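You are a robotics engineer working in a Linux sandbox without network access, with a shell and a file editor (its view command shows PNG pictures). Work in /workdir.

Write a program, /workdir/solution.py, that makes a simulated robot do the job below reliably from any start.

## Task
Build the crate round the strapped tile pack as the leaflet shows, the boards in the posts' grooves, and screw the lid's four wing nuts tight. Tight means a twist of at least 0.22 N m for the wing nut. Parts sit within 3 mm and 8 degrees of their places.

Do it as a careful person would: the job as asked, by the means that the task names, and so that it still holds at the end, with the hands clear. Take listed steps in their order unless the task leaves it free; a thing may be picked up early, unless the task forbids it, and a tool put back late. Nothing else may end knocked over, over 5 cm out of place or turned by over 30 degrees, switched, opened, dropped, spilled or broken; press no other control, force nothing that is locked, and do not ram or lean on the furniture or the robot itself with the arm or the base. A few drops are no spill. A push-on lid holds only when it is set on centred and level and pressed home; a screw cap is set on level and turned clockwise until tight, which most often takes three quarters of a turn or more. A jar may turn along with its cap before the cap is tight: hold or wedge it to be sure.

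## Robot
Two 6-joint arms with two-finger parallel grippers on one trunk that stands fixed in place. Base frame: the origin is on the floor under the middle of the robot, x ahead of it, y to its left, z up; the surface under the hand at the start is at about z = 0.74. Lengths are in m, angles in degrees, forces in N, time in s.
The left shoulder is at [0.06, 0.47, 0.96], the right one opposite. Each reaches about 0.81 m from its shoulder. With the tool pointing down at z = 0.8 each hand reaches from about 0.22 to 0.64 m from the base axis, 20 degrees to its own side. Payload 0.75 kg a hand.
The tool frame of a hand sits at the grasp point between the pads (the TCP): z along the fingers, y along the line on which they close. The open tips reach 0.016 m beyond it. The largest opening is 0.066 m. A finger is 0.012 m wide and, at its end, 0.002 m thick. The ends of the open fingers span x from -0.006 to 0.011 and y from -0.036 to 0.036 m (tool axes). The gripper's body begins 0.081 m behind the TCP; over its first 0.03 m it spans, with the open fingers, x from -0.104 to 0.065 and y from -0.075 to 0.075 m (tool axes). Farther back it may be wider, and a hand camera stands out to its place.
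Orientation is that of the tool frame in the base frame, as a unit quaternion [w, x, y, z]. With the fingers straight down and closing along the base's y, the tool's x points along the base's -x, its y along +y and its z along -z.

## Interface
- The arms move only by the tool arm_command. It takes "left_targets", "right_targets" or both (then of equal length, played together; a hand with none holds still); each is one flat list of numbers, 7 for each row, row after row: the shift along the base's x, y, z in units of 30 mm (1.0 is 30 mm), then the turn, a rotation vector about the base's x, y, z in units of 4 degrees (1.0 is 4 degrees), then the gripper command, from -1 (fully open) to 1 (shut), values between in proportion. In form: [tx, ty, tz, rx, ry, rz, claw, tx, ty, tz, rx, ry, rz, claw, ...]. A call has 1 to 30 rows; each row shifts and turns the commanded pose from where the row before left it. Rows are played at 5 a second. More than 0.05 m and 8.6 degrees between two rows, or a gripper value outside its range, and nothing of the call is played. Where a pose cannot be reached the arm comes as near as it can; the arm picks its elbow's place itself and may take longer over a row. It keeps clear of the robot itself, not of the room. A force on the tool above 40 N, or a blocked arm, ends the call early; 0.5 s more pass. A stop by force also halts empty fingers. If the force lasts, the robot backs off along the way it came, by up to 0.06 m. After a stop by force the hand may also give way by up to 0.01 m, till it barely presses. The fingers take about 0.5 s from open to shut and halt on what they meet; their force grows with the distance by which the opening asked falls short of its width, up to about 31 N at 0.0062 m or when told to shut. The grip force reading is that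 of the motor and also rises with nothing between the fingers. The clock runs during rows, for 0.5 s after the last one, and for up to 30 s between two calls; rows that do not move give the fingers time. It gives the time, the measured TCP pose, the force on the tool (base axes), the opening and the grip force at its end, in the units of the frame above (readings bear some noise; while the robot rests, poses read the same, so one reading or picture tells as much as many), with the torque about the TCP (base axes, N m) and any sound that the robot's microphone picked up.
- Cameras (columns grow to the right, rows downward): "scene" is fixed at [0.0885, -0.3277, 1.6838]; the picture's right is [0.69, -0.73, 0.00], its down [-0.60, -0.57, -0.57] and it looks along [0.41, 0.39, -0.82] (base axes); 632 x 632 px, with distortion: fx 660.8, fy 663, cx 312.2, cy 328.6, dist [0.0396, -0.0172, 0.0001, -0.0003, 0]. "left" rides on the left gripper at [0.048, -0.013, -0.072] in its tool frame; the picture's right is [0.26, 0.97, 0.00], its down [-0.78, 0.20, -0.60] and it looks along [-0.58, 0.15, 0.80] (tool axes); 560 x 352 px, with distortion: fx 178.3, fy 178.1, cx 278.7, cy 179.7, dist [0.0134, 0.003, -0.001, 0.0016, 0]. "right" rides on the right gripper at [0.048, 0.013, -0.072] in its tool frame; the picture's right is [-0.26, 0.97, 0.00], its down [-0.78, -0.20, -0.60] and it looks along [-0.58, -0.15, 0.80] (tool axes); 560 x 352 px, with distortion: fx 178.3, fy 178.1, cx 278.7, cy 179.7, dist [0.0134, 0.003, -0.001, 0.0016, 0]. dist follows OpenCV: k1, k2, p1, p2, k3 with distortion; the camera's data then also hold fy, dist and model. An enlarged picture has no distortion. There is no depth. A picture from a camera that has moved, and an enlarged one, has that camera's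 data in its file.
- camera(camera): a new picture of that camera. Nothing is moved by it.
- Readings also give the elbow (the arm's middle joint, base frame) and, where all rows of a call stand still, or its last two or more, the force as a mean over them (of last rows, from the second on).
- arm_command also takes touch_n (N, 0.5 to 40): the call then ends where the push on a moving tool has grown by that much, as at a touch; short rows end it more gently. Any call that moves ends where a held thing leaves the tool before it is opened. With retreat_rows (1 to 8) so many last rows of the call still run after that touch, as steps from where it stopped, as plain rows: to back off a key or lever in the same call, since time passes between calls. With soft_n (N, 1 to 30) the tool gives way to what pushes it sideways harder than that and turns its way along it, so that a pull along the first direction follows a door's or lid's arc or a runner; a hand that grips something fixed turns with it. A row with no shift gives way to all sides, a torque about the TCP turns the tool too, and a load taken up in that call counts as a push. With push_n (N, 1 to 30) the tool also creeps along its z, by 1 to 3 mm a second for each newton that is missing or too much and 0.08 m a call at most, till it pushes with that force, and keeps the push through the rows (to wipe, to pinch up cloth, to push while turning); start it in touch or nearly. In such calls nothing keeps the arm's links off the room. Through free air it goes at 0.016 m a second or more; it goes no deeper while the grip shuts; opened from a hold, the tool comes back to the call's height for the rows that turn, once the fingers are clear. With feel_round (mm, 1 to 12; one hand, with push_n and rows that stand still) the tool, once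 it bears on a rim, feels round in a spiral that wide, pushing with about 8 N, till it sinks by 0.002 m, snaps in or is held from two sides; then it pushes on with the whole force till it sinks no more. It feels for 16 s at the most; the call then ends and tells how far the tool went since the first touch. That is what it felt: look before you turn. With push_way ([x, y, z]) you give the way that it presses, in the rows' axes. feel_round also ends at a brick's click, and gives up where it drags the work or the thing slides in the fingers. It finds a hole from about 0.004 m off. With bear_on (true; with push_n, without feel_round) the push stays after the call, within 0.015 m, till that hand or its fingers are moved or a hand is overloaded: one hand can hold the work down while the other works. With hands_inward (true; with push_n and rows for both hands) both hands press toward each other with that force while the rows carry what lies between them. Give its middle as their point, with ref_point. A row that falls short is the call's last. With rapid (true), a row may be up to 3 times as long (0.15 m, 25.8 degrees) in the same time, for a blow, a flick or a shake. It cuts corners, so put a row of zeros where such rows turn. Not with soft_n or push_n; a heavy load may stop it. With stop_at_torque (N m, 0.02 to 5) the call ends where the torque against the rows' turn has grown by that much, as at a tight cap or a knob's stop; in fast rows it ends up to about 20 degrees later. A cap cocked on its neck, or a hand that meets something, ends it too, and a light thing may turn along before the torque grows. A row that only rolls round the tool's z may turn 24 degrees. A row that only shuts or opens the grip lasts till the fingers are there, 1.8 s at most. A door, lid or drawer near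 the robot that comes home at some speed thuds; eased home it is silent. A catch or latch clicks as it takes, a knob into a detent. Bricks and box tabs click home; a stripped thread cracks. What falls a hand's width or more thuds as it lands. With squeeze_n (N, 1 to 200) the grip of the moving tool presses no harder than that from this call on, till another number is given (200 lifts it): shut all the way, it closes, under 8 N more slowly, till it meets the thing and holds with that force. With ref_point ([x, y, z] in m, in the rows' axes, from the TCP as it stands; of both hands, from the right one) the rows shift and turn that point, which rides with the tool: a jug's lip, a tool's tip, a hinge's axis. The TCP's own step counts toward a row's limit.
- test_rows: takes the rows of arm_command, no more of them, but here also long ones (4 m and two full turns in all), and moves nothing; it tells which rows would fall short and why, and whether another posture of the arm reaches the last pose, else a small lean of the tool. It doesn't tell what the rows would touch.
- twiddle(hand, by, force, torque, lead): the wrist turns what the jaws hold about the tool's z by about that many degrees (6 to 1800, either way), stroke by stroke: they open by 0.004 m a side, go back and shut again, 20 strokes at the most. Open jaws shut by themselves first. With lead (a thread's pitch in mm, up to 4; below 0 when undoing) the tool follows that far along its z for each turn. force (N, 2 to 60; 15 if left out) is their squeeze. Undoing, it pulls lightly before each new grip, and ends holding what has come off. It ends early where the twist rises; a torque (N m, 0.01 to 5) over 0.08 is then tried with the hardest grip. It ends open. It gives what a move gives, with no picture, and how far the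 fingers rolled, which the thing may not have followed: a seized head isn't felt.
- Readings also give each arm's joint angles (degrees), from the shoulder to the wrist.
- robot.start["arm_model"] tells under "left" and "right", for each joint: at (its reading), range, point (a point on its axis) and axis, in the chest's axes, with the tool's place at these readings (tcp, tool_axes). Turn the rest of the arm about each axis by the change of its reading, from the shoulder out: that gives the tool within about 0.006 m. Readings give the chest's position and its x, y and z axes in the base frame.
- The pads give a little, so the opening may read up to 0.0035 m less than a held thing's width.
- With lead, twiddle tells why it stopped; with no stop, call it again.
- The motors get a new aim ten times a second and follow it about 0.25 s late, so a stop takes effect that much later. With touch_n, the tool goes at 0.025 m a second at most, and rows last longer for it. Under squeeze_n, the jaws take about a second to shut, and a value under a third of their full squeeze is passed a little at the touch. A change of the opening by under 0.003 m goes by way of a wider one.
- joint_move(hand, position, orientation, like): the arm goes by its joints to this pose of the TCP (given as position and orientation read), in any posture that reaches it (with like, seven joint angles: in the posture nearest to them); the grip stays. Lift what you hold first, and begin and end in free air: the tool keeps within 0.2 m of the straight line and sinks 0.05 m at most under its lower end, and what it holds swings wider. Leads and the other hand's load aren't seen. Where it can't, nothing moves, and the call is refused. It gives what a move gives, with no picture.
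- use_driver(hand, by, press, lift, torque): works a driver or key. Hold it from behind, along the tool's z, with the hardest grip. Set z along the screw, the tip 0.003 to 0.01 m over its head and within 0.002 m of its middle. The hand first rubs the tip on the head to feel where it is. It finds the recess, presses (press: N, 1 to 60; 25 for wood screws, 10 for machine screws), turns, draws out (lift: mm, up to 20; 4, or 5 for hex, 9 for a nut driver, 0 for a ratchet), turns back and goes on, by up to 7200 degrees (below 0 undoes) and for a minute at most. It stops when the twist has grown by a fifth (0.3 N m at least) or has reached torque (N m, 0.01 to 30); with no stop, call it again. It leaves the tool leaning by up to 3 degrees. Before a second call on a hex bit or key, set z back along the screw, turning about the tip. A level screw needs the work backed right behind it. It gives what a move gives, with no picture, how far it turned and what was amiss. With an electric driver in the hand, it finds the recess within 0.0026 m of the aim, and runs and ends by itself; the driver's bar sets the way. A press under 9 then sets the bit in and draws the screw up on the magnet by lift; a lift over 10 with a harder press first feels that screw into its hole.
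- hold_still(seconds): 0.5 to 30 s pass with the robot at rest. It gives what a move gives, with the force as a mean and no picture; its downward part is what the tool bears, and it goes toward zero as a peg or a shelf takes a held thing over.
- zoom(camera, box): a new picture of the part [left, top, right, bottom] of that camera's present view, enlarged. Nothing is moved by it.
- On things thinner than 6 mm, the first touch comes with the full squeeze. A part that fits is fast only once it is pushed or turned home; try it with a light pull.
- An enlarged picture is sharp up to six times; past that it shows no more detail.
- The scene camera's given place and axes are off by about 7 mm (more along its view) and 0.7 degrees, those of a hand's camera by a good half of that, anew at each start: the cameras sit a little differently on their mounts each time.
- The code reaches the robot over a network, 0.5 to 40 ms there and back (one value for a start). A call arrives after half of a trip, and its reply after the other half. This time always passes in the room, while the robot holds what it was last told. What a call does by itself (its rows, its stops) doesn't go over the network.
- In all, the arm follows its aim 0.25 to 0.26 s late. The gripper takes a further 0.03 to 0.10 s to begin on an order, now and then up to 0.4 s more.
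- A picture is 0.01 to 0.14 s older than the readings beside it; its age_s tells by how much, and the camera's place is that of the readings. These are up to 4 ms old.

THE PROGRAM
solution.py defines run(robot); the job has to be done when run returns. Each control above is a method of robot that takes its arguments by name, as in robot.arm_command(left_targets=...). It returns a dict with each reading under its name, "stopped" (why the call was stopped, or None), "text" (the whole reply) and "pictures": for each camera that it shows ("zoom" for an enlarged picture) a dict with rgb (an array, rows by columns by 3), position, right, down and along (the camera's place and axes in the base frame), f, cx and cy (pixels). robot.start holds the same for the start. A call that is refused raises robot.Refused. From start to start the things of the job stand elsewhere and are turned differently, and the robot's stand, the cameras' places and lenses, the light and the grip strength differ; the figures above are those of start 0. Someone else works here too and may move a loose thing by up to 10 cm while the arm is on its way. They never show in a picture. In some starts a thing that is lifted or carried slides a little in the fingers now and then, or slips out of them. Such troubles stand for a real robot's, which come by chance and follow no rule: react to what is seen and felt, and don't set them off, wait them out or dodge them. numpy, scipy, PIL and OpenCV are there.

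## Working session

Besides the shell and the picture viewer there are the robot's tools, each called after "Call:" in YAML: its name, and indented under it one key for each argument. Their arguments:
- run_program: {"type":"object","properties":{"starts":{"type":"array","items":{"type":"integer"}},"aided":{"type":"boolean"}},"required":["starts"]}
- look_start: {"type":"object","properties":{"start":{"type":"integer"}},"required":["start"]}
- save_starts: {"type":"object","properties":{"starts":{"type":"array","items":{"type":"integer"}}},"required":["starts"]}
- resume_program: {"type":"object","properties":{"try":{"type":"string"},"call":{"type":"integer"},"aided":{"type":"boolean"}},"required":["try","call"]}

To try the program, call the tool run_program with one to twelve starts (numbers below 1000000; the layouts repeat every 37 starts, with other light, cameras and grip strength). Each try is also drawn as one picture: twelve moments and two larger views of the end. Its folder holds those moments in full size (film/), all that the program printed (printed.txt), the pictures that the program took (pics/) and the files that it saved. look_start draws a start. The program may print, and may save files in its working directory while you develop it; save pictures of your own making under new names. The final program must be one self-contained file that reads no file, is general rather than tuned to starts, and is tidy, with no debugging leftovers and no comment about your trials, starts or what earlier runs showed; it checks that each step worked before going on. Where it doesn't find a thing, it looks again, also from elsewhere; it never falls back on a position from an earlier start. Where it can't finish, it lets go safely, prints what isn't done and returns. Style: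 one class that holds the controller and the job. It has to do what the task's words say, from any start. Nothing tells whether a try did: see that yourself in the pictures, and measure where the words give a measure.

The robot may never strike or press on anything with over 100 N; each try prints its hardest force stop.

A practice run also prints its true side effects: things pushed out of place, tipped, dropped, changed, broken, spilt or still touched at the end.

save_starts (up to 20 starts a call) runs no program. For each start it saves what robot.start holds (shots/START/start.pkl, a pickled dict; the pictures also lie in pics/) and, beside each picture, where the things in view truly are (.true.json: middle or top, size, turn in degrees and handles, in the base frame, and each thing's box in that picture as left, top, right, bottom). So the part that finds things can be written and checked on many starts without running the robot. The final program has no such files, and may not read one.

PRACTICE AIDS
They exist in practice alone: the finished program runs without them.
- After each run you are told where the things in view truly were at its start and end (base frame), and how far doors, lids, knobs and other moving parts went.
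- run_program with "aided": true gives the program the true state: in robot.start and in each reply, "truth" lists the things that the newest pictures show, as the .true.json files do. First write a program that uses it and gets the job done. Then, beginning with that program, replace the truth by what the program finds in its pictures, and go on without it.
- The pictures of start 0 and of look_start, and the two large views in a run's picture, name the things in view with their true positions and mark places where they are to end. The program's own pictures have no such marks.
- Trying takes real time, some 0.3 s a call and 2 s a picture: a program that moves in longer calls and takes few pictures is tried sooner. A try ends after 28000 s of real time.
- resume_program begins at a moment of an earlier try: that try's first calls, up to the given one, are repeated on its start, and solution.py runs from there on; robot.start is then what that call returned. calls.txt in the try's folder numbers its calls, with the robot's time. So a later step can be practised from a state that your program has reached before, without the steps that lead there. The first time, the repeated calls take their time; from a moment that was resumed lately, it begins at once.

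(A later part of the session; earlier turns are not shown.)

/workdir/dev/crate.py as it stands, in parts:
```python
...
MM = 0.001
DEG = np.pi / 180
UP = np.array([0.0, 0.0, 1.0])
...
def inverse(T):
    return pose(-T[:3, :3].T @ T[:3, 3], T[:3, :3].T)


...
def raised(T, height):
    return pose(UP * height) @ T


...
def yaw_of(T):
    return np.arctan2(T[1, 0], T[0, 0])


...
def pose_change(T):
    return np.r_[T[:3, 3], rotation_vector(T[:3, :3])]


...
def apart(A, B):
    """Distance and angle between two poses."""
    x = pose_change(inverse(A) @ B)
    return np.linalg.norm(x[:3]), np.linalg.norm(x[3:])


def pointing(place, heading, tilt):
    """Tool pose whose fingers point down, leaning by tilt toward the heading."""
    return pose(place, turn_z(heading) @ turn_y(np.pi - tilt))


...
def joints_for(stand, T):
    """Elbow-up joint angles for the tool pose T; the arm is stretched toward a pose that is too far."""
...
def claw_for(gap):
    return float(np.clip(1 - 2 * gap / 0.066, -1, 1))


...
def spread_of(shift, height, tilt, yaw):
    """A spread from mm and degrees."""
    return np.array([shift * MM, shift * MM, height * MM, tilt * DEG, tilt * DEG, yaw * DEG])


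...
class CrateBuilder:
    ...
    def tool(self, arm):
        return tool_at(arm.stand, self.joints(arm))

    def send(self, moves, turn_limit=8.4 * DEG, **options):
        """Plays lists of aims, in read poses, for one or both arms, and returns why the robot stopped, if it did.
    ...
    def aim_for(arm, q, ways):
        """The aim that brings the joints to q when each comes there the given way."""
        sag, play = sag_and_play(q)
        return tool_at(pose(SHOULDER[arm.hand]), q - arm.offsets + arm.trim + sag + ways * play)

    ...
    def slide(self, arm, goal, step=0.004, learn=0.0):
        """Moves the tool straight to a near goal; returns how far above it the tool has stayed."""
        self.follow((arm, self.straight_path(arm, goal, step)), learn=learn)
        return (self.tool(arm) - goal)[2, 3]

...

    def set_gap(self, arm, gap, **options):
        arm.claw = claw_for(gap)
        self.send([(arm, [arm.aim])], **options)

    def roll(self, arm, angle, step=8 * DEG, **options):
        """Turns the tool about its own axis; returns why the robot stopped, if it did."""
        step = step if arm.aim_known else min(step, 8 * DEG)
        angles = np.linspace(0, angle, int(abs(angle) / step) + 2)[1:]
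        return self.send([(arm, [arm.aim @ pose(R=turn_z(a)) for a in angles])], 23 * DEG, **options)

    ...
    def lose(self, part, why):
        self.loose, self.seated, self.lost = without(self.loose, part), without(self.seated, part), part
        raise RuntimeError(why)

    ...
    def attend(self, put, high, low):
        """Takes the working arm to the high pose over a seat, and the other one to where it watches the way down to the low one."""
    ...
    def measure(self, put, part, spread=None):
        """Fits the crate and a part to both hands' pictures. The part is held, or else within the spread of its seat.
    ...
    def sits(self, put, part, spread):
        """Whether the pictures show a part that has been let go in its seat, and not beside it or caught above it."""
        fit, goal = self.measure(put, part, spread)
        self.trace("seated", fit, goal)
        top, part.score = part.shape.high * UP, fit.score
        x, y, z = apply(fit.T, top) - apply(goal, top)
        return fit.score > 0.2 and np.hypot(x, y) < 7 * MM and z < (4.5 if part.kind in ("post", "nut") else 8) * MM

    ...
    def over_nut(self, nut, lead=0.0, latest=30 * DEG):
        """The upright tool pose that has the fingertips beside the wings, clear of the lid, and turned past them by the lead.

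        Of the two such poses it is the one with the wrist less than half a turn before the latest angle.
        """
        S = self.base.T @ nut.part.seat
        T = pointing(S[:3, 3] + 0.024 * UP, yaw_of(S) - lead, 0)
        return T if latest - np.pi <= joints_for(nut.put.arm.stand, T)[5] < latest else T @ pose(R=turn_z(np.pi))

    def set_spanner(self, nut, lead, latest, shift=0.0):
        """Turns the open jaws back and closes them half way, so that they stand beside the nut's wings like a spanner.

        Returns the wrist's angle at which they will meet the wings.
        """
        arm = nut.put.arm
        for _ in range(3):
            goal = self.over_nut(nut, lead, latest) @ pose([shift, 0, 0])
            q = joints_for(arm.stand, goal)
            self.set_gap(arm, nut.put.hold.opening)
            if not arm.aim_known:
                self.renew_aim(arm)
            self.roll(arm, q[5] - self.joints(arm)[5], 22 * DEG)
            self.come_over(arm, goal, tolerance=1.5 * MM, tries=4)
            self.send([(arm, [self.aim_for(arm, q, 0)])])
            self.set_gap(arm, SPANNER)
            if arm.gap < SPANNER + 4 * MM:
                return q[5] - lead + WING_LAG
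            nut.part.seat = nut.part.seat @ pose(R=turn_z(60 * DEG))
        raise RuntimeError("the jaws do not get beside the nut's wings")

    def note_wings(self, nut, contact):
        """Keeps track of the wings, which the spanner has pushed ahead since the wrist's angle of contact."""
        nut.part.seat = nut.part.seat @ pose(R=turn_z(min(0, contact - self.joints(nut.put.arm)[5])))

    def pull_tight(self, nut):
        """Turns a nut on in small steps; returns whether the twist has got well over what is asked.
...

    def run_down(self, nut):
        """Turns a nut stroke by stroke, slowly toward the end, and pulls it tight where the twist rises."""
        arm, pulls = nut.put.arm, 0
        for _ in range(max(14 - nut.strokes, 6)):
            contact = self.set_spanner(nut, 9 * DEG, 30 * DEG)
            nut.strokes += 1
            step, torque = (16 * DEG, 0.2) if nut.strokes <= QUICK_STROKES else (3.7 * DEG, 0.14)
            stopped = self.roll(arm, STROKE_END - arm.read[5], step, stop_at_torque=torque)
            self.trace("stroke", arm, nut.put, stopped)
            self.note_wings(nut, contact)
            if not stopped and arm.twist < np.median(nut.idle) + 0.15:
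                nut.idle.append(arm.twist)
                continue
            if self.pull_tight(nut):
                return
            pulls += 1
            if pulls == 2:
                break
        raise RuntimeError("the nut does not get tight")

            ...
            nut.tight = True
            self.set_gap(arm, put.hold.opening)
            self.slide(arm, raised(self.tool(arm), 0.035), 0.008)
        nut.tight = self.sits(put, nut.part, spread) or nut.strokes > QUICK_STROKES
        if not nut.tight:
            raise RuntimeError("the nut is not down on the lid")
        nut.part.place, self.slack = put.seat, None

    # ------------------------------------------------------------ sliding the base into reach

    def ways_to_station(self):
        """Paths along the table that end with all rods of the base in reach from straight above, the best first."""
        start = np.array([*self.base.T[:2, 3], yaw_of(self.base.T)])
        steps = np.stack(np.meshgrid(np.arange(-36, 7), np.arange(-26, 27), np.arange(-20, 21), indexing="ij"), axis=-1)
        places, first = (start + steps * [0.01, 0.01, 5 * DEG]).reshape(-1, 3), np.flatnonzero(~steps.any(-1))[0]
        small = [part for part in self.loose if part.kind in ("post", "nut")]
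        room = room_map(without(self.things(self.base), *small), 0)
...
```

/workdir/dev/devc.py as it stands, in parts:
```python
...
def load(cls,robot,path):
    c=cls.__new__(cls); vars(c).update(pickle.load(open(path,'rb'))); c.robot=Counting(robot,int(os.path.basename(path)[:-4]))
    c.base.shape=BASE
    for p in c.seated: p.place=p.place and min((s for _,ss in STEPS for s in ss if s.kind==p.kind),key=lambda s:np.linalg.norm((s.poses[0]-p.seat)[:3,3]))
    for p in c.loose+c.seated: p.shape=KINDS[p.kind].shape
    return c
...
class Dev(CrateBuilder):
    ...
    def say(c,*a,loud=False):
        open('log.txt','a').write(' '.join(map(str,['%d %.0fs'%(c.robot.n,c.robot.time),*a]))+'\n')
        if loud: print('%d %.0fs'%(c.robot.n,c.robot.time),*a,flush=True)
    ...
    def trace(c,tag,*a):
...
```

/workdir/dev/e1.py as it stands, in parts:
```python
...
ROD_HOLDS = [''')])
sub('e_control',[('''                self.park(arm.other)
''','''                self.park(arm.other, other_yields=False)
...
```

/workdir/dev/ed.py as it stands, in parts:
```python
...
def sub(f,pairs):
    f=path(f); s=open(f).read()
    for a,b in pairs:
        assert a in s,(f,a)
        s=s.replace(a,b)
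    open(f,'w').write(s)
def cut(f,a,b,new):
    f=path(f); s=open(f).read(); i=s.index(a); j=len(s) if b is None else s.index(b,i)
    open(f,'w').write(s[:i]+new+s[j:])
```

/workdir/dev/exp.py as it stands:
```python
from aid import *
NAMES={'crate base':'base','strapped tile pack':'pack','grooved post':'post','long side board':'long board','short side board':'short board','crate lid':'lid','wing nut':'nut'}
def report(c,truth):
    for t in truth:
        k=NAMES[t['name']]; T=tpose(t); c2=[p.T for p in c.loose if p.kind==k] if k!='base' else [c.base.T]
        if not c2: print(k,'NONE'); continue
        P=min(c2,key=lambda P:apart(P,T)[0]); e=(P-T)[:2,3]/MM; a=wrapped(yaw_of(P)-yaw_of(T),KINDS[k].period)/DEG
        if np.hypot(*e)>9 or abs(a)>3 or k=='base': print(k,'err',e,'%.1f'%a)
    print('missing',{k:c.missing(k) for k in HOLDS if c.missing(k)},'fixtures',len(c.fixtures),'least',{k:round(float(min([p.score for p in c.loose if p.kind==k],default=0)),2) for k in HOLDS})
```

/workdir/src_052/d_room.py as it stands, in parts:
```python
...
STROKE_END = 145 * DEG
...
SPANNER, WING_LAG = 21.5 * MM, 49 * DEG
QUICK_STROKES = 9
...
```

```bash
cd /workdir/src; cat f_look.py
```

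```text
    # ------------------------------------------------------------ cameras and calibration

    def camera(self, arm):
        return self.tool(arm) @ arm.mount

    def screens(self):
        """The grippers, which hide parts of every picture."""
        return [Record(shape=gripper_shape(round(arm.gap / MM)), T=self.tool(arm)) for arm in self.arms]

    def snap(self, arm, points, margin=0.01, most=4.0, doubt=None):
        """A picture that covers the points, enlarged up to so many times, from an arm's camera or else the scene camera."""
        name = arm.hand if arm else "scene"
        lens = self.lenses[name]
        camera = self.camera(arm) if arm else picture_pose(lens)
        size, local = np.array(lens["rgb"].shape[1::-1]), apply(inverse(camera), points)
        depth = np.maximum(local[:, 2:], 0.02)
        low = np.clip(((local[:, :2] - margin) / depth).min(0) * lens["f"] + [lens["cx"], lens["cy"]], 0, size)
        high = np.clip(((local[:, :2] + margin) / depth).max(0) * lens["f"] + [lens["cx"], lens["cy"]], 0, size)
        half = size * np.clip(((high - low) / size).max(), 1 / most, 1) / 2
        middle = np.clip((low + high) / 2, half, size - half)
        box = [int(v) for v in np.round(np.r_[middle - half, middle + half])]
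        return make_view(self.robot.zoom(camera=name, box=box)["pictures"]["zoom"], camera, self.screens(), doubt)

    @staticmethod
    def viewpoint(arm, eye, target, roll=0.0, off_axis=12 * DEG, aside=0.0):
        """Tool pose that has the camera at the eye and the target in the part of its picture above the fingers."""
        way = unit(np.asarray(target, float) - eye)
        outward = np.asarray(eye)[:2] - arm.stand[:2, 3]
        level = turn_z(np.arctan2(outward[1], outward[0]) + np.pi / 2)[:, 0]
        side = unit(level - way * (level @ way))
        R = np.array([np.cross(side, way), side, way]).T @ turn_z(roll) @ rotation([aside, 0, 0]) @ turn_y(off_axis)
        return pose(eye - R @ arm.mount[:3, 3], R)

    def look_down(self, arm, place, radius, height=0.38, swing=0.0):
        """A picture of a round patch of the table, from as nearly above it as the arm reaches, or from one side."""
        target = np.r_[place[:2], TABLE + 0.03]
        outward = unit((target - arm.stand[:3, 3]) * [1, 1, 0])
        for back in np.arange(0, 0.6, 0.02):
            eye = target + UP * height - back * outward + swing * np.cross(UP, outward)
            goal = self.viewpoint(arm, eye, target, off_axis=9 * DEG)
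            q = self.reach(arm, goal)
            if q is not None and q[2] > BENT and abs(goal[1, 3]) < 0.56:
                self.travel(arm, goal)
                return self.snap(arm, target + radius * np.array([turn_z(k * np.pi / 4)[0] for k in range(8)]), 0)
        return None

    def scan_for_base(self):
        """Finds the base roughly, with the scene camera or else with those of the hands."""
        area, kind = np.array([[0.2, -0.35], [0.8, 0.35]]), KINDS["base"]
        views = (self.look_down(arm, (x, y), 0.24, 0.42) for x in (0.48, 0.36, 0.6) for y in (0.04, -0.08, 0.16) for arm in self.arms)
        for view in filter(None, itertools.chain([self.snap(None, box_corners((0.17, -0.3, TABLE), (0.75, 0.3, 0.8)))], views)):
            for fit in find_parts(view, kind, 1, area, slack=5):
                if fit.score > kind.least:
                    self.base.T = levelled(fit.T)
                    return
        raise RuntimeError("the crate's base is not to be seen")

    def sight_base(self, arm, margin):
        """Finds the base in a picture of the hand's camera and keeps the sighting for the calibration."""
        view = self.snap(arm, apply(self.base.T, BASE.corners), margin, 6)
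        radius = int(view.focal * 1.5 * margin / np.linalg.norm((view.camera - self.base.T)[:3, 3])) + 5
        fits = [fit_shape([view], BASE, T, spread_of(20, 20, 6, 6), (9, 5, 2.5, 1.2, 0.6))
                for T in slid_poses(view, BASE, self.base.T, radius)]
        best = max(fits, key=lambda fit: fit.score, default=None)
        self.trace("sight", view, best)
        if best is None or best.score < 0.48 or best.count < 300:
            return False
        doubt = np.linalg.inv(best.information) * 4 + np.diag(spread_of(0.2, 0.2, 0.04, 0.04)) ** 2
        self.sightings.append(Record(arm=arm, read=arm.read, M=inverse(view.camera) @ best.T,
                                     weight=np.linalg.cholesky(np.linalg.inv(doubt)).T))
        return True

    def calibrate(self):
        """Fits each arm's joint offsets, camera mount and stand, and the base's place, to the sightings of the base.

        Returns how far each sighting is from agreeing, in its own standard deviations.
        """
        middle = pose(BASE.centre)
        own_spread = np.r_[np.full(6, 2.5 * DEG), spread_of(3, 6, 0.35, 0.35), spread_of(3, 2, 0.35, 0.01)]
        spread = np.r_[own_spread, own_spread, 0.05, 0.05, 0.2]

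        def settings(x, arm):
            own = x[:18] if arm is self.arms[0] else x[18:36]
            return own[:6], arm.stated_mount @ small_pose(own[6:12]), pose(SHOULDER[arm.hand]) @ small_pose(own[12:])

        def base_at(x):
            return self.base.T @ pose([*x[36:38], 0], turn_z(x[38]))

        def misfit(x):
            errors, T = [], base_at(x) @ middle
            for sighting in self.sightings:
                offsets, mount, stand = settings(x, sighting.arm)
                seen = tool_at(stand, sighting.read + offsets) @ mount @ sighting.M @ middle
                errors.append(sighting.weight @ pose_change(inverse(seen) @ T))
            return np.array(errors)

        x = np.zeros(len(spread))
        for round_ in range(6):
            errors = misfit(x)
            trust = 1 / np.sqrt(1 + (errors ** 2).sum(1, keepdims=True) / 30) if round_ > 1 else 1
            J = np.array([((misfit(x + step) - errors) * trust).ravel() for step in np.eye(len(x)) * 1e-6]).T / 1e-6
            x -= np.linalg.solve(J.T @ J + np.diag(spread ** -2), J.T @ (errors * trust).ravel() + x / spread ** 2)
        errors = np.linalg.norm(misfit(x), axis=1)
        for arm in self.arms:
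            arm.offsets, arm.mount, arm.stand = settings(x, arm)
        self.base.T = base_at(x)
        return errors

    def learn_arms(self):
        """Looks at the base from many postures of each arm, to learn where its camera and fingers truly are."""
        postures = [(0, 0.36, 1.17, 0), (-22, 0.3, 1.22, 35), (-20, 0.45, 1.1, 75), (0, 0.24, 1.08, 30), (22, 0.32, 1.2, -20),
                    (18, 0.44, 1.09, -70), (0, 0.41, 1.21, -45), (0, 0.46, 1.08, 5), (-28, 0.38, 1.08, -15), (26, 0.38, 1.07, 40)]
        self.sightings = []
        for arm in self.arms:
            found = 0
            for swing, radius, height, roll in postures:
                way = self.base.T[:2, 3] - arm.stand[:2, 3]
                eye = np.r_[arm.stand[:2, 3] + radius * turn_z(arm.side * swing * DEG)[:2, :2] @ unit(way), height]
                goal = self.viewpoint(arm, eye, self.base.T[:3, 3] + 0.05 * UP, arm.side * roll * DEG, 18 * DEG)
                if self.reach(arm, goal) is not None:
                    self.travel(arm, goal)
                    if self.sight_base(arm, 0.05 if found < 2 else 0.02):
                        found += 1
                        errors = self.calibrate()
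            self.park(arm)
            self.trace("calibrated", arm, found, errors)
            if found < 5 or np.sort(errors)[-2] > 8:
                raise RuntimeError("the %s arm's sightings of the base do not agree" % arm.hand)

    # ------------------------------------------------------------ finding the parts

    def missing(self, name):
        return KINDS[name].number - sum(part.kind == name for part in self.loose + self.seated)

    def all_found(self):
        return not any(map(self.missing, HOLDS))

    def take_stock(self, arm, place, radius=0.15, height=0.38, swing=0.0, level=None):
        """Looks at a patch of the table, and adds the missing parts that an enlarged picture bears out.

        They are looked for on the table and in the racks, or else on that level above the table.
        """
        view = None if self.all_found() else self.look_down(arm, place, radius, height, swing)
        for name in filter(self.missing, HOLDS if view else ()):
            kind = KINDS[name] if level is None else Record(**{**vars(KINDS[name]), "foot": level})
            known = [thing for thing in self.things() if thing.shape is not RACK and (kind.foot < 0.1 or thing.T[2, 3] > TABLE + 0.136)]
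            guesses = find_parts(view, kind, self.missing(name) + 1, WORK_AREA, known)
            for guess in itertools.takewhile(lambda _: self.missing(name), guesses):
                close, others = self.snap(arm, apply(guess.T, kind.shape.corners), 0.01, 6), self.things() + without(guesses, guess)
                fit = closest_fit(close, KINDS[name], [guess.T], others, (2, 1, 0.5))
                self.trace("stock", name, guess, close, fit, others)
                if fit.score > kind.least and fit.weakest > 0.18 and fit.count > 0.2 * len(kind.shape.points):
                    self.loose.append(Record(kind=name, shape=fit.shape, T=levelled(fit.T, kind.foot), score=fit.score))
                    if kind.foot and level is None:
                        self.fixtures.append(Record(shape=RACK, T=levelled(fit.T)))

    def survey(self):
        """Looks the table over, again from other sides while parts are missing."""
        if len(self.fixtures) == 1:
            view = self.snap(None, box_corners((0.55, -0.35, TABLE), (1.0, 0.45, 1.0)))
            leaflets = find_parts(view, KINDS["leaflet"], 1, np.array([[0.45, -0.4], [1.0, 0.45]]), slack=3)
            self.fixtures += [Record(shape=fit.shape, T=levelled(fit.T)) for fit in leaflets]
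        for variety, arm in itertools.product((0, 1, 1), self.arms):
            for x, y in SURVEY_PLACES:
                dx, dy, drop, swing = variety * self.chance.uniform(-1, 1, 4) * (0.04, 0.05, 0.06, 0.14)
                self.take_stock(arm, (x + dx, y * arm.side + dy), 0.15, 0.38 - abs(drop), swing)
            self.park(arm)
        if not self.all_found():
            raise RuntimeError("not all parts are to be seen: " + ", ".join(filter(self.missing, HOLDS)))

    def find_front(self):
        """Finds the table's front edge: the first long straight edge between the parts and the robot."""
        view = self.look_down(self.arms[0], (0.3, 0.0), 0.17)
        self.front = min(apply(thing.T, thing.shape.corners)[:, 0].min() for thing in [self.base, *self.loose])
        strip = from_above(view, view.lab, TABLE, np.array([0.15, -0.1]), 2 * MM, (int((self.front - 0.15) / (2 * MM)), 100))
        edges = np.flatnonzero(np.median(np.linalg.norm(gradients(strip)[0], axis=2), axis=0) > 1.5)
        if len(edges):
            self.front = 0.15 + 2 * MM * edges[-1]
        self.trace("front", self.front)

    def find_crate(self):
        """Finds the crate, as far as it is built, after it has been pushed or moved."""
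        kind = make_kind(self.crate_shape(self.seated), 1, 180, 2.5, 0.33, heading=yaw_of(self.base.T))
        place = self.base.T[:2, 3]
        for swing, arm in itertools.product((0, 0.08, -0.08), self.arms[::1 if place[1] > 0 else -1]):
            self.park(arm.other)
            view = None if arm.held else self.look_down(arm, place, 0.22, 0.45, swing)
            for fit in find_parts(view, kind, 1, place + [[-0.13], [0.13]], slack=2) if view else ():
                self.trace("refit", view, self.base, fit, ())
                if fit.score > kind.least:
                    self.base.T, self.lost = levelled(fit.T), None
                    return
        raise RuntimeError("the crate is not to be seen")

    def search(self):
        """Looks for what was lost round the place where it was last seen, on each level that it may stand on, then all over."""
        place, levels = self.lost.T[:2, 3], [None]
        if "board" in self.lost.kind:
            levels.insert(int(self.lost.T[2, 3] > TABLE + 4 * MM), 0.0)
        if self.lost.kind == "lid":
            levels.append(RACK.high[2])
        elif np.linalg.norm(place - self.base.T[:2, 3]) < 0.13 and self.seated:
            levels.append((LID_SPOTS if self.lost.kind == "nut" else PACK_SPOTS)[0][2, 3])
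        for swing, level in itertools.product((0, 0.08, -0.08), levels):
            self.take_stock(self.arms[int(place[1] < 0)], place, 0.18, 0.38, swing, level)
        if not self.all_found():
            self.survey()
        self.lost = None

    def trace(self, *what):
        pass
```

```bash
cd /workdir/runs/052_start148/dbg; python3 -c "
import cv2,numpy as np
ims=[cv2.imread(f) for f in ('1247_measure.jpg','1357_measure.jpg')]
print([i.shape for i in ims])
w=1100
cv2.imwrite('/workdir/dev/a.png',np.vstack([cv2.resize(i,(w,int(i.shape[0]*w/i.shape[1]))) for i in ims]))"
```

```text
[(700, 1120, 3), (700, 1120, 3)]
```

View /workdir/dev/a.png

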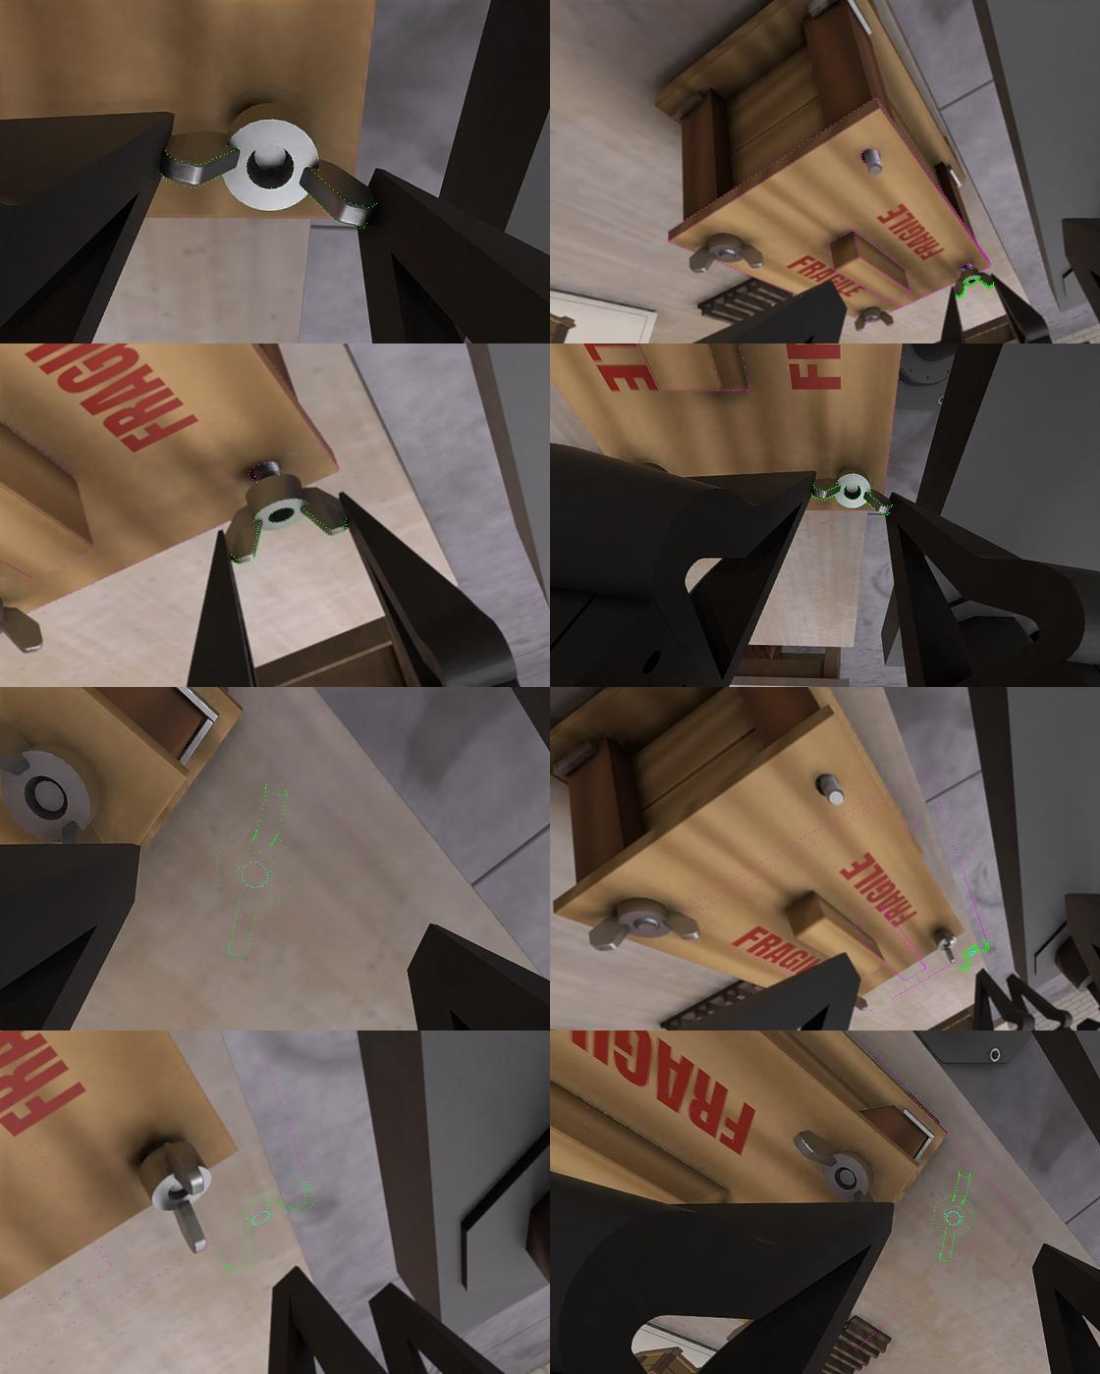

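```bash
cd /workdir/dev; cat > st_g.py <<'E'
import re,glob,sys,pickle,numpy as np
from devc import *
G=[]
for b in sys.argv[1:]:
  for d in sorted(glob.glob('/workdir/runs/%s_*'%b)):
    L=open(d+'/log.txt').read().split('\n')
    for l in L:
        m=re.match(r'(\d+) \d+s stroke \[\s*(\S+)\s+(\S+)\s+(\S+)\s*\] q5 (\S+) twist (\S+) gap (\S+)',l)
        if m and float(m.group(5))>140: G.append([float(x) for x in m.groups()])
    cks=sorted(int(f.split('/')[-1][:-4]) for f in glob.glob(d+'/ck/*.pkl'))
    S=[]
    for n in cks:
        s=pickle.load(open(d+'/ck/%d.pkl'%n,'rb'))
        if any(p.kind=='lid' for p in s['seated']): S.append((sum(p.kind=='nut' for p in s['seated']),s['base'].T))
    o=[]
    for (a,A),(b_,B) in zip(S,S[1:]):
        if b_>a: x=pose_change(inverse(A)@B); o.append('%.0fmm/%.0f'%(np.hypot(*x[:2])/MM,x[5]/DEG))
    print(d[-12:],' '.join(o))
G=np.array(G); print(len(G),'gap pct',np.percentile(G[:,6],[50,80,90,95,98,99,100]),'twist',np.percentile(G[:,5],[1,50,90,98,100]),'xy',np.percentile(np.hypot(G[:,1],G[:,2]),[50,90,98,100]))
E
python3 st_g.py 050 052; sed -n 40,62p devc.py | cut -c1-260
```

```text
050_start112 2mm/0 0mm/0 2mm/0 0mm/-0
050_start118 1mm/-0 1mm/-0 1mm/-0 0mm/0
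050_start120 1mm/-1 1mm/0 2mm/0 1mm/-0
050_start122 0mm/-1 1mm/-0 36mm/11 0mm/-0
050_start123 2mm/1 2mm/0 1mm/-0 0mm/0
050_start124 
050_start125 2mm/-0 2mm/0 1mm/-0 2mm/0
050_start131 
050_start137 1mm/-1 1mm/0 2mm/0 1mm/-1
050_start140 1mm/-1 1mm/-0 0mm/0 1mm/0
050_start141 3mm/-2 2mm/-0 0mm/-0 1mm/-0
050_start147 
052_start148 0mm/-0 0mm/0 47mm/2 1mm/1
052_start161 1mm/0 1mm/0 1mm/-1 1mm/0
052_start164 0mm/0 0mm/0 1mm/-0 1mm/-0
052_start166 0mm/-0 1mm/-1 1mm/0 2mm/-1
052_start167 1mm/-1 1mm/0 0mm/-0 1mm/1
052_start168 0mm/-1 1mm/-0 1mm/0 21mm/-9
052_start169 2mm/0 1mm/-1 1mm/-1 0mm/0
052_start170 0mm/-1 1mm/0 1mm/-0 2mm/-0
052_start171 1mm/-0 1mm/-0 1mm/1 1mm/-1
052_start172 1mm/-1 1mm/1 1mm/0 1mm/-1
052_start175 0mm/-2 0mm/-0 2mm/-1 1mm/-0
052_start184 1mm/-0 0mm/0 2mm/1 1mm/-0
856 gap pct [21.6  21.8  22.   22.1  22.3  24.24 34.  ] twist [-0.03  0.07  0.11  0.14  0.21] xy [ 1.34  2.1   2.84 13.12]
            if c.keep or fits[1].shape.high[2]<0.035: os.makedirs('ms',exist_ok=True); pickle.dump(dict(things=things,others=others,views=[slim(v) for v in views],tool=c.tool(arm),hold=arm.hold),open('ms/%d.pkl'%c.robot.n,'wb'))
            c.say('measure',' | '.join(pc(t.T,f.T)+' %.2f/%d'%(f.score,f.count) for f,t in zip(fits,things)),'cam',pc(c.camera(c.arms[0]) if apart(c.camera(c.arms[0]),fits[0].views[-1].camera)[0]<0.05 else c.camera(c.arms[1]),fits[0].views[-1].camera))
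            ims=[]
            if c.pics:
                for v in fits[0].views:
                    im=v.rgb.copy()
                    for k,f in enumerate(fits): draw(v,f.shape,f.T,im,[(0,255,255),(0,255,0),(255,0,255),(255,0,255)][min(k,3)],others=[*others,*fits[:k],*fits[k+1:]])
                    ims.append(im)
            c.shot(tag,ims)
        elif tag=='seated': c.say('seated',pc(a[1],a[0].T),'%.2f'%a[0].score)
        elif tag in('align','grasp','shut','down'): c.say(tag,f1(np.asarray(a[0])/MM))
        elif tag=='pull': c.say('pull',' '.join('%.0f'%(100*t) for t in a[0][1:]))
        elif tag=='sight': pass
        elif tag=='stock':
            name,guess,close,fit,others=a; c.say('stock',name,f1([*fit.T[:2,3]/MM,yaw_of(fit.T)/DEG]),'wide %.2f/%.2f close %.2f/%.2f n %.2f'%(guess.score,guess.weakest,fit.score,fit.weakest,fit.count/len(fit.shape.points)))
            os.makedirs('st',exist_ok=True); pickle.dump(dict(name=name,guess=Record(T=guess.T,score=guess.score),close=slim(close),T=fit.T,score=fit.score,weakest=fit.weakest,n=fit.count/len(fit.shape.points),others=others),open('st/%d.pkl'%c.robot.n,'wb'))
        elif tag=='plan':
            p=a[0]; dump(c); c.say('PLAN',p.part.kind,p.put.arm.hand,'tilt',p.put.hold.tilt,f1(p.put.S[:3,3]/MM),'from',f1(p.part.T[:2,3]/MM),'short %.0f cost %.1f'%(p.put.short/MM,p.cost))
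        elif tag=='relay':
            p=a[0]; dump(c); c.say('RELAY',p.part.kind,p.take.arm.hand,'tilt',p.take.hold.tilt,f1(p.part.T[:2,3]/MM),f1(p.T[:2,3]/MM),'cost %.1f'%p.cost)
        elif tag=='station':
            w,pins=a; dump(c); c.say('STATION',*[f1([*T[:2,3]/MM,yaw_of(T)/DEG]) for T in (w.path[0],w.path[-1])],'cost %.1f'%w.cost,[p.kind for p in w.hits],[(p.hold.corner,'%.1f'%p.cost) for p in pins or []],'front %.3f'%c.front)
        elif tag=='stroke':
```

```bash
cd /workdir/dev; cat ed.py; cat ../src/d_room.py | sed -n 1,110p
```

```text
def path(f): return f if '.' in f else '/workdir/src/%s.py'%f
def sub(f,pairs):
    f=path(f); s=open(f).read()
    for a,b in pairs:
        assert a in s,(f,a)
        s=s.replace(a,b)
    open(f,'w').write(s)
def cut(f,a,b,new):
    f=path(f); s=open(f).read(); i=s.index(a); j=len(s) if b is None else s.index(b,i)
    open(f,'w').write(s[:i]+new+s[j:])


# ---------------------------------------------------------------- room to move, holds and seats

MAP_CORNER, MAP_SIZE = np.array([0.0, -0.9]), (1100, 1800)
TIGHT, ROOMY, AMPLE, WIDE = (2, 1.5), (4, 2), (8, 3), (16, 18)
SQUEEZES = ((ROOMY, False), (TIGHT, False), (TIGHT, True))
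SURVEY_PLACES = ((0.52, 0.32), (0.32, 0.32), (0.32, 0.2), (0.32, 0.06), (0.48, 0.08), (0.62, 0.14), (0.72, 0.28), (0.68, 0.58),
                 (0.56, 0.6), (0.44, 0.48), (0.36, 0.62), (0.24, 0.4))
HAND_BALLS = np.array([(0, -30, -20), (0, 30, -20), (0, -50, -85), (0, 50, -85), (40, 0, -85), (-85, 0, -118),
                       (-10, 0, -130), (-10, 0, -190)]) * MM
PAD = np.array([2, 0, 8]) * MM
RELEASE = 7 * MM
STROKE_END = 145 * DEG
TWIST = 0.32
SPANNER, WING_LAG = 21.5 * MM, 49 * DEG
QUICK_STROKES = 9
CAMERA_DOUBT = spread_of(2, 2, 0.4, 0.4)


def height_map(things, margins):
    """The height of what stands on each square millimetre of the table, grown sideways and upward by the margins."""
    heights, pieces = np.full(MAP_SIZE, TABLE, np.float32), []
    for thing in things:
        pieces += [(apply(thing.T, box_corners(box[:3], box[3:])), margins[0]) for box in thing.shape.solids]
        pieces += [(apply(thing.T, [(x, y, z1)] * 2), margins[0] + r / MM) for x, y, _, z1, r in thing.shape.rods]
    for corners, margin in sorted(pieces, key=lambda piece: piece[0][:, 2].max()):
        hull = cv2.convexHull(np.round((corners[:, :2] - MAP_CORNER) / MM).astype(np.int32)[:, ::-1].copy())
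        cv2.fillConvexPoly(heights, hull, float(corners[:, 2].max()))
        cv2.polylines(heights, [hull], True, float(corners[:, 2].max()), int(2 * margin))
    return heights + margins[1] * MM


def room_map(things, front):
    """How far each square millimetre of the table is from the things and from the line x = front."""
    free = height_map(things, (1, 0)) < TABLE + MM
    free[:int((front - MAP_CORNER[0]) / MM)] = False
    return cv2.distanceTransform(free.astype(np.uint8), cv2.DIST_L2, 5) * MM


def looked_up(chart, points):
    cells = np.clip(np.round((points[..., :2] - MAP_CORNER) / MM).astype(int), 0, np.array(MAP_SIZE) - 1)
    return chart[cells[..., 0], cells[..., 1]]


def rise_to_clear(heights, points):
    """How far the points have to rise to be above the map; less than zero where they are."""
    return float((looked_up(heights, points) - points[:, 2]).max())


def spread_on_table(places, points):
    """Where points lie that ride on things at the given places (x, y, yaw)."""
    x, y, yaw = np.moveaxis(places, -1, 0)[..., None]
    c, s = np.cos(yaw), np.sin(yaw)
    return np.stack([x + c * points[:, 0] - s * points[:, 1], y + s * points[:, 0] + c * points[:, 1]], axis=-1)


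def footprint(shape, spacing=0.016):
    """Points all over the patch of table that a shape covers."""
    return np.array(list(itertools.product(*(np.linspace(low, high, int((high - low) / spacing) + 2)
                                             for low, high in zip(shape.low[:2], shape.high[:2])))))


def cheapest_paths(tolls, start):
    """Costs from the start to all cells of a grid with a toll for each cell, and the cell before each on the way."""
    cells, links = np.arange(tolls.size).reshape(tolls.shape), []
    for step in list(itertools.product((-1, 0, 1), repeat=tolls.ndim))[:3 ** tolls.ndim // 2]:
        a, b = (cells[tuple(slice(max(way * d, 0), n + min(way * d, 0)) for d, n in zip(step, tolls.shape))].ravel() for way in (1, -1))
        costs = (tolls.flat[a] + tolls.flat[b]) / 2 * np.linalg.norm(step)
        links.append(np.array([costs, a, b])[:, costs < np.inf])
    costs, a, b = np.hstack(links)
    graph = coo_matrix((costs, (a.astype(int), b.astype(int))), (tolls.size,) * 2)
    return csgraph.dijkstra(graph, directed=False, indices=start, return_predecessors=True)


def without(things, *left_out):
    return [thing for thing in things if not any(thing is other for other in left_out)]


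def built_on(T, parts):
    """Seated parts as things, for a base that has the pose T."""
    return [Record(shape=part.shape, T=T @ part.seat, spread=spread_of(2, 1, 0.5, 2)) for part in parts]


def arm_points(stand, q, gap, load=None):
    """Points on the gripper, on the underside of the forearm, and on a load that is given in the tool's axes."""
    T, elbow, wrist, axes = arm_chain(stand, q)
    forearm = np.linspace(wrist, elbow, 12)[:, None] + np.outer([-0.03, 0, 0.03], axes[1]) - 0.04 * UP
    points = gripper_shape(round(gap / MM)).points
    return np.vstack([apply(T, points if load is None else np.vstack([points, load])), forearm.reshape(-1, 3)])


def arm_balls(stand, q):
    """Middles of balls, 4 cm in radius, that cover an arm from the elbow on."""
    T, elbow, wrist, _ = arm_chain(stand, q)
    return np.vstack([apply(T, HAND_BALLS), np.linspace(wrist, elbow, 6)])


def swept_balls(arm, goals):
    return np.vstack([arm_balls(arm.stand, joints_for(arm.stand, goal)) for goal in goals])


def room_between(balls, others):
    return np.linalg.norm(balls[:, None] - others, axis=2).min() - 0.08


def make_holds(places, headings, width, opening, heavy=False):
    """Ways to hold a part: the tool's pose in the part's axes, leaning about the line on which the fingers close."""
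    return [Record(G=pointing(np.array(place) * MM, heading * DEG, tilt * DEG) @ pose(-PAD), width=width * MM,
                   opening=opening * MM, tilt=tilt, heavy=heavy, square=None,
```

```bash
cd /workdir/dev; cp -r ../src ../src_052b; python3 - <<'E'
from ed import *
sub('h_job',[("T = pointing(S[:3, 3] + 0.024 * UP, yaw_of(S) - lead, 0)","T = pointing(S[:3, 3] + 0.0235 * UP, yaw_of(S) - lead, 0)"),
("""            self.send([(arm, [self.aim_for(arm, q, 0)])])
            self.set_gap(arm, SPANNER)
""","""            self.ease(arm, goal)
            self.set_gap(arm, SPANNER)
""")])
sub('e_control',[("""    def set_gap(self, arm, gap, **options):""",'''    def ease(self, arm, goal):
        """Takes the lead out of the aim of a tool that has come down on its goal, but does not let the tool rise again."""
        self.send([(arm, [self.aim_for(arm, joints_for(arm.stand, goal), 0)])])
        for _ in range(4):
            excess = (self.tool(arm) - goal)[2, 3]
            self.trace("ease", excess)
            if excess < 2 * MM:
                return
            self.send([(arm, [raised(arm.aim, -excess)])])

    def set_gap(self, arm, gap, **options):''')])
cut('h_job','    def run_down(self, nut):','    # ------------------------------------------------------------ sliding the base','''    def inspect(self, nut):
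        """Lifts the open jaws off a nut and measures it and the crate anew; returns whether the nut is down on the lid."""
        arm = nut.put.arm
        self.set_gap(arm, nut.put.hold.opening)
        self.slide(arm, raised(self.tool(arm), 0.035), 0.008)
        return self.sits(nut.put, nut.part, NUT_SPREAD)

    def run_down(self, nut):
        """Turns a nut stroke by stroke, slowly toward the end, and pulls it tight where the twist rises.

        A stroke that forces the jaws apart or aside may have pushed the crate, which is then looked at again.
        """
        arm, pulls = nut.put.arm, 0
        for _ in range(max(14 - nut.strokes, 6)):
            contact = self.set_spanner(nut, 9 * DEG, 30 * DEG)
            nut.strokes += 1
            step, torque = (16 * DEG, 0.2) if nut.strokes <= QUICK_STROKES else (3.7 * DEG, 0.14)
            stopped = self.roll(arm, STROKE_END - arm.read[5], step, stop_at_torque=torque)
            self.trace("stroke", arm, nut.put, stopped)
            self.note_wings(nut, contact)
            rough = arm.gap > SPANNER + 1.2 * MM or np.hypot(*(self.tool(arm) - self.over_nut(nut))[:2, 3]) > 4 * MM
            if not stopped and arm.twist < np.median(nut.idle) + 0.15:
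                nut.idle.append(arm.twist)
            elif self.pull_tight(nut):
                return
            else:
                rough, pulls = True, pulls + 1
            if pulls == 2:
                break
            if rough or nut.strokes == QUICK_STROKES + 3:
                self.inspect(nut)
        raise RuntimeError("the nut does not get tight")

    def tighten(self, nut):
        """Tightens a nut that has been started on its rod, and checks that it is down on the lid."""
        put, arm = nut.put, nut.put.arm
        if nut.strokes or apart(self.tool(arm), self.over_nut(nut))[0] > 0.025:
            arm.claw = claw_for(put.hold.opening)
            self.attend(put, *(raised(self.over_nut(nut), height) for height in (0.035, 0)))
            if self.measure(put, nut.part, NUT_SPREAD)[0].score < 0.12 and nut.strokes > 18:
                self.slack = None
                self.lose(nut.part, "the nut is not on its rod")
        if not nut.tight:
            self.run_down(nut)
            nut.tight = True
        nut.tight = self.inspect(nut) or nut.strokes > QUICK_STROKES
        if not nut.tight:
            raise RuntimeError("the nut is not down on the lid")
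        nut.part.place, self.slack = put.seat, None

''')
sub('d_room',[("CAMERA_DOUBT = spread_of(2, 2, 0.4, 0.4)\n","CAMERA_DOUBT = spread_of(2, 2, 0.4, 0.4)\nNUT_SPREAD = spread_of(1, 3, 0.5, 12)\n")])
sub('devc.py',[("        elif tag=='sight': pass\n","        elif tag=='sight': pass\n        elif tag=='ease': c.say('  ease %.1f'%(a[0]/MM))\n")])
E
sed -n 110,210p ../src/d_room.py; cat whole.py mk.py
```

```text
    return [Record(G=pointing(np.array(place) * MM, heading * DEG, tilt * DEG) @ pose(-PAD), width=width * MM,
                   opening=opening * MM, tilt=tilt, heavy=heavy, square=None,
                   cost=abs(tilt) / 30 + (tilt / 45) ** 2 + (abs(place[0]) + place[2] - places[0][2]) / 25 + 0.3 * (tilt < 0))
            for place in places for heading in headings for tilt in range(-60, 61, 10)]


def aslant(hold, angle):
    """A hold that leans sideways by some degrees, for a part that is too far for the square one."""
    G = raised(hold.G @ pose(PAD, rotation([angle * DEG, 0, 0])) @ pose(-PAD), min(abs(angle) * 0.3, 4) * MM)
    return Record(G=G, width=hold.width, opening=hold.opening + abs(angle) * 0.35 * MM, tilt=hold.tilt, heavy=hold.heavy,
                  square=hold, cost=hold.cost + abs(angle) / 4)


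HOLDS = {
    "pack": make_holds([(0, 0, 82)], (0, 180), 23.5, 42, heavy=True),
    "post": make_holds([(0, 0, 72), (0, 0, 87)], (0, 90, 180, 270), 30, 46),
    "long board": make_holds([(x, 0, 41) for x in (-40, -20, 0, 20, 40)], (0, 180), 8, 24),
    "short board": make_holds([(x, 0, 41) for x in (-24, -12, 0, 12, 24)], (0, 180), 8, 24),
    "lid": make_holds([(0, 0, 22)], (0, 180), 21.6, 40),
    "nut": (make_holds([(0, -1, 13)], [90], 38, 52) + make_holds([(0, 1, 13)], [270], 38, 52)
            + make_holds([(-15.5, 0, 16.5), (15.5, 0, 16.5)], (0, 180), 4.2, 26)),
}
CORNERS = [(-75, -55), (75, -55), (75, 55), (-75, 55)]
LID_SPOTS = [pose(np.array([x, y, 140]) * MM, turn_z(yaw * DEG)) for x, y in ((0, 45), (0, -45), (66, 0), (-66, 0)) for yaw in range(0, 360, 30)]
PACK_SPOTS = [pose(UP * 128 * MM, turn_z(yaw * DEG)) for yaw in (0, 180)]
ROD_HOLDS = [Record(G=pointing(np.array([*corner, 130]) * MM, heading * DEG, tilt * DEG) @ pose(-PAD), width=7.4 * MM,
                    opening=28 * MM, heavy=False, square=None, cost=tilt / 60, corner=(corner[0] * MM, corner[1] * MM))
             for corner in CORNERS for heading in range(0, 360, 20) for tilt in range(0, 61, 15)]


FEET = {name: np.array(points) * MM for name, points in {
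    "pack": [(-49, 0, 0), (49, 0, 0)], "post": [(0, 0, 0)], "long board": [(-64, 0, 0), (64, 0, 0)],
    "short board": [(-44, 0, 0), (44, 0, 0)], "lid": [(-75, -55, 0), (75, -55, 0), (75, 55, 0), (-75, 55, 0)], "nut": [(0, 0, 0)]}.items()}


def easiest_first(ways):
    return sorted((way for way in ways if way.cost < np.inf), key=lambda way: way.cost)


def stretch_cost(elbow):
    """How awkward an arm is whose elbow is bent no more than that."""
    return np.maximum(0.0, 55 - elbow / DEG) / 15 + (np.maximum(0.0, 44 - elbow / DEG) / 4) ** 2


def least_costs(ways, poses):
    """For each pose of a part and each way of holding it, a cost that it cannot be cheaper than."""
    costs = []
    for way in ways:
        wrist = (way.hold.square or way.hold).G @ [0, 0, -HAND_LENGTH, 1]
        spans = np.linalg.norm((poses @ wrist)[:, :3] + 0.045 * UP - way.arm.stand[:3, 3], axis=1)
        elbows = ARM_BEND + np.arccos(np.clip((spans ** 2 - UPPER_ARM ** 2 - FOREARM ** 2) / (2 * UPPER_ARM * FOREARM), -1, 1))
        costs.append(way.cost + (way.hold.square or way.hold).cost + np.where(elbows > JOINT_LOW[2], stretch_cost(elbows), np.inf))
    return np.array(costs).T


def clearing(part, hold):
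    """How far above a hold the tool has its fingertips well clear of the part's top."""
    return apply(part.T, part.shape.corners)[:, 2].max() - apply(part.T @ hold.G, PAD)[2] + 0.017


def gripping(arm, hold):
    return arm.gap > 1.2 * MM and abs(arm.gap - hold.width + MM) < 3.5 * MM


def burdened(arm):
    return arm.held is not None and arm.hold.heavy


def standing_hold(arm):
    """The tool's pose in the axes of its part, raised where the fingertips would reach below the part's foot."""
    G = inverse(arm.grip)
    return raised(G, max(0, 3 * MM - apply(G, gripper_shape(round(arm.gap / MM)).points)[:, 2].min()))


def centred(grip, hold):
    """A part's pose in the tool's axes, once the closing fingers have squared it up between them."""
    normal = grip[:3, :3] @ hold.G[:3, 1]
    squared = pose(PAD) @ pose(R=rotation(np.cross(normal, [0, 1, 0]))) @ pose(-PAD) @ grip
    return pose([0, -apply(squared, hold.G[:3, 3])[1], 0]) @ squared


def make_seat(kind, place, yaws, mouth, play, hover=18, fall=0, bite=2.5):
    """A part's place in the crate, in mm.

    mouth is the height at which the part begins to be guided, bite how far below that it surely is, play how far off it
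    may come to the mouth, and fall how far it may slide down by itself.
    """
    return Record(kind=kind, poses=[pose(np.array(place) * MM, turn_z(yaw * DEG)) for yaw in yaws],
                  mouth=mouth * MM, play=play * MM, hover=hover * MM, fall=fall * MM, bite=bite * MM)


STEPS = [
    ("the tile pack", [make_seat("pack", (0, 0, 28), (0, 180), 44, 1.3)]),
    ("the posts", [make_seat("post", (*corner, 28), [90 * k], 151, 0.9) for k, corner in enumerate(CORNERS)]),
    *((name, [make_seat("short board", (x, 0, z), (90, 270), 132, 1.0, 30, 55) for x in (-75, 75)]
       + [make_seat("long board", (0, y, z), (0, 180), 132, 1.0, 30, 55) for y in (-55, 55)])
      for name, z in (("the lower boards", 28), ("the upper boards", 80))),
    ("the lid", [make_seat("lid", (0, 0, 132), (0, 180), 151, 1.0)]),
    ("the wing nuts", [make_seat("nut", (*corner, 140), range(0, 360, 15), 151, 0.8, bite=1.3) for corner in CORNERS]),
]
import sys; sys.path.insert(0,'/workdir/dev')
from devc import *
def run(robot):
    c=begin(robot); t=time.process_time()
    try: c.build()
    finally:
        dump(c); c.say('seated',len(c.seated),'cpu %.0f'%(time.process_time()-t),loud=True)
"""mk.py [runfile]: solution.py = crate.py + logging subclass + run, in one file"""
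import re,sys,subprocess
subprocess.run(['sh','/workdir/src/build.sh'])
def body(f): return ''.join(l for l in open('/workdir/dev/'+f) if not re.match(r'from (crate|aid|exp|devc) import|import sys; sys.path',l))
crate=open('/workdir/dev/crate.py').read()
crate=crate[:crate.index('def run(robot):')]
open('/workdir/solution.py','w').write(crate+body('aid.py')+body('exp.py')+body('devc.py')+body(sys.argv[1] if len(sys.argv)>1 else 'whole.py'))
```

```bash
cd /workdir/dev; python3 - <<'E'
from ed import *
sub('h_job',[("""        arm = nut.put.arm
        self.set_gap(arm, nut.put.hold.opening)
        self.slide(arm, raised(self.tool(arm), 0.035), 0.008)
""","""        arm = nut.put.arm
        self.set_gap(arm, nut.put.hold.opening)
        self.slide(arm, raised(self.tool(arm), 0.035 + (self.over_nut(nut) - self.tool(arm))[2, 3]), 0.008)
""")])
E
cd ../runs; cat 0[3-5]*/log.txt | grep TROUBLE | sed 's/^[0-9]* [0-9]*s TROUBLE //; s/ \[.*//' | sort | uniq -c | sort -rn; grep -l "slipped out" */log.txt; ls -d 0[3-5]*/log.txt | wc -l
```

```text
     33 the crate is not to be seen
     25 the crate is not where it was
     20 the left arm was stopped on its way
     16 there is no room to put the nut down
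     15 the nut is not where it was
     14 the nut does not get tight
     11 there is no way to bring the next part into reach
     10 the nut has slid in the fingers
      8 the right arm has met something
      8 not all parts are to be seen: long board
      8 it found no way there; nothing moved
      6 the long board does not sit in its place
      6 the lid is not where it was
      5 there is no way to bring the nut into reach
      5 the nut is not down on the lid
      5 the nut does not go in
      4 the short board is not where it was
      4 the right arm was stopped on its way
      4 the long board sticks on its way down
      4 the long board has slid in the fingers
      3 the short board has slid in the fingers
      3 the pack has slipped out of the fingers
      3 the long board is not where it was
      3 the lid has slipped out of the fingers
      3 the left arm met something
      3 the left arm has met something
      3 not all parts are to be seen: short board
      3 not all parts are to be seen: nut
      2 the post is not where it was
      2 the post has slid in the fingers
      2 the pack has slid in the fingers
      2 the nut has not taken the thread
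      2 the lid has slid in the fingers
      1 the right arm met something
      1 the post sticks on its way down
      1 the nut is out of reach
      1 the nut has slipped out of the fingers
      1 the base is not where it was
      1 no free way for the right arm
      1 no free way for the left arm
044_start24/log.txt
044_start28/log.txt
047_start10/log.txt
047_start21/log.txt
048_start70/log.txt
049_start84/log.txt
049_start89/log.txt
79
```

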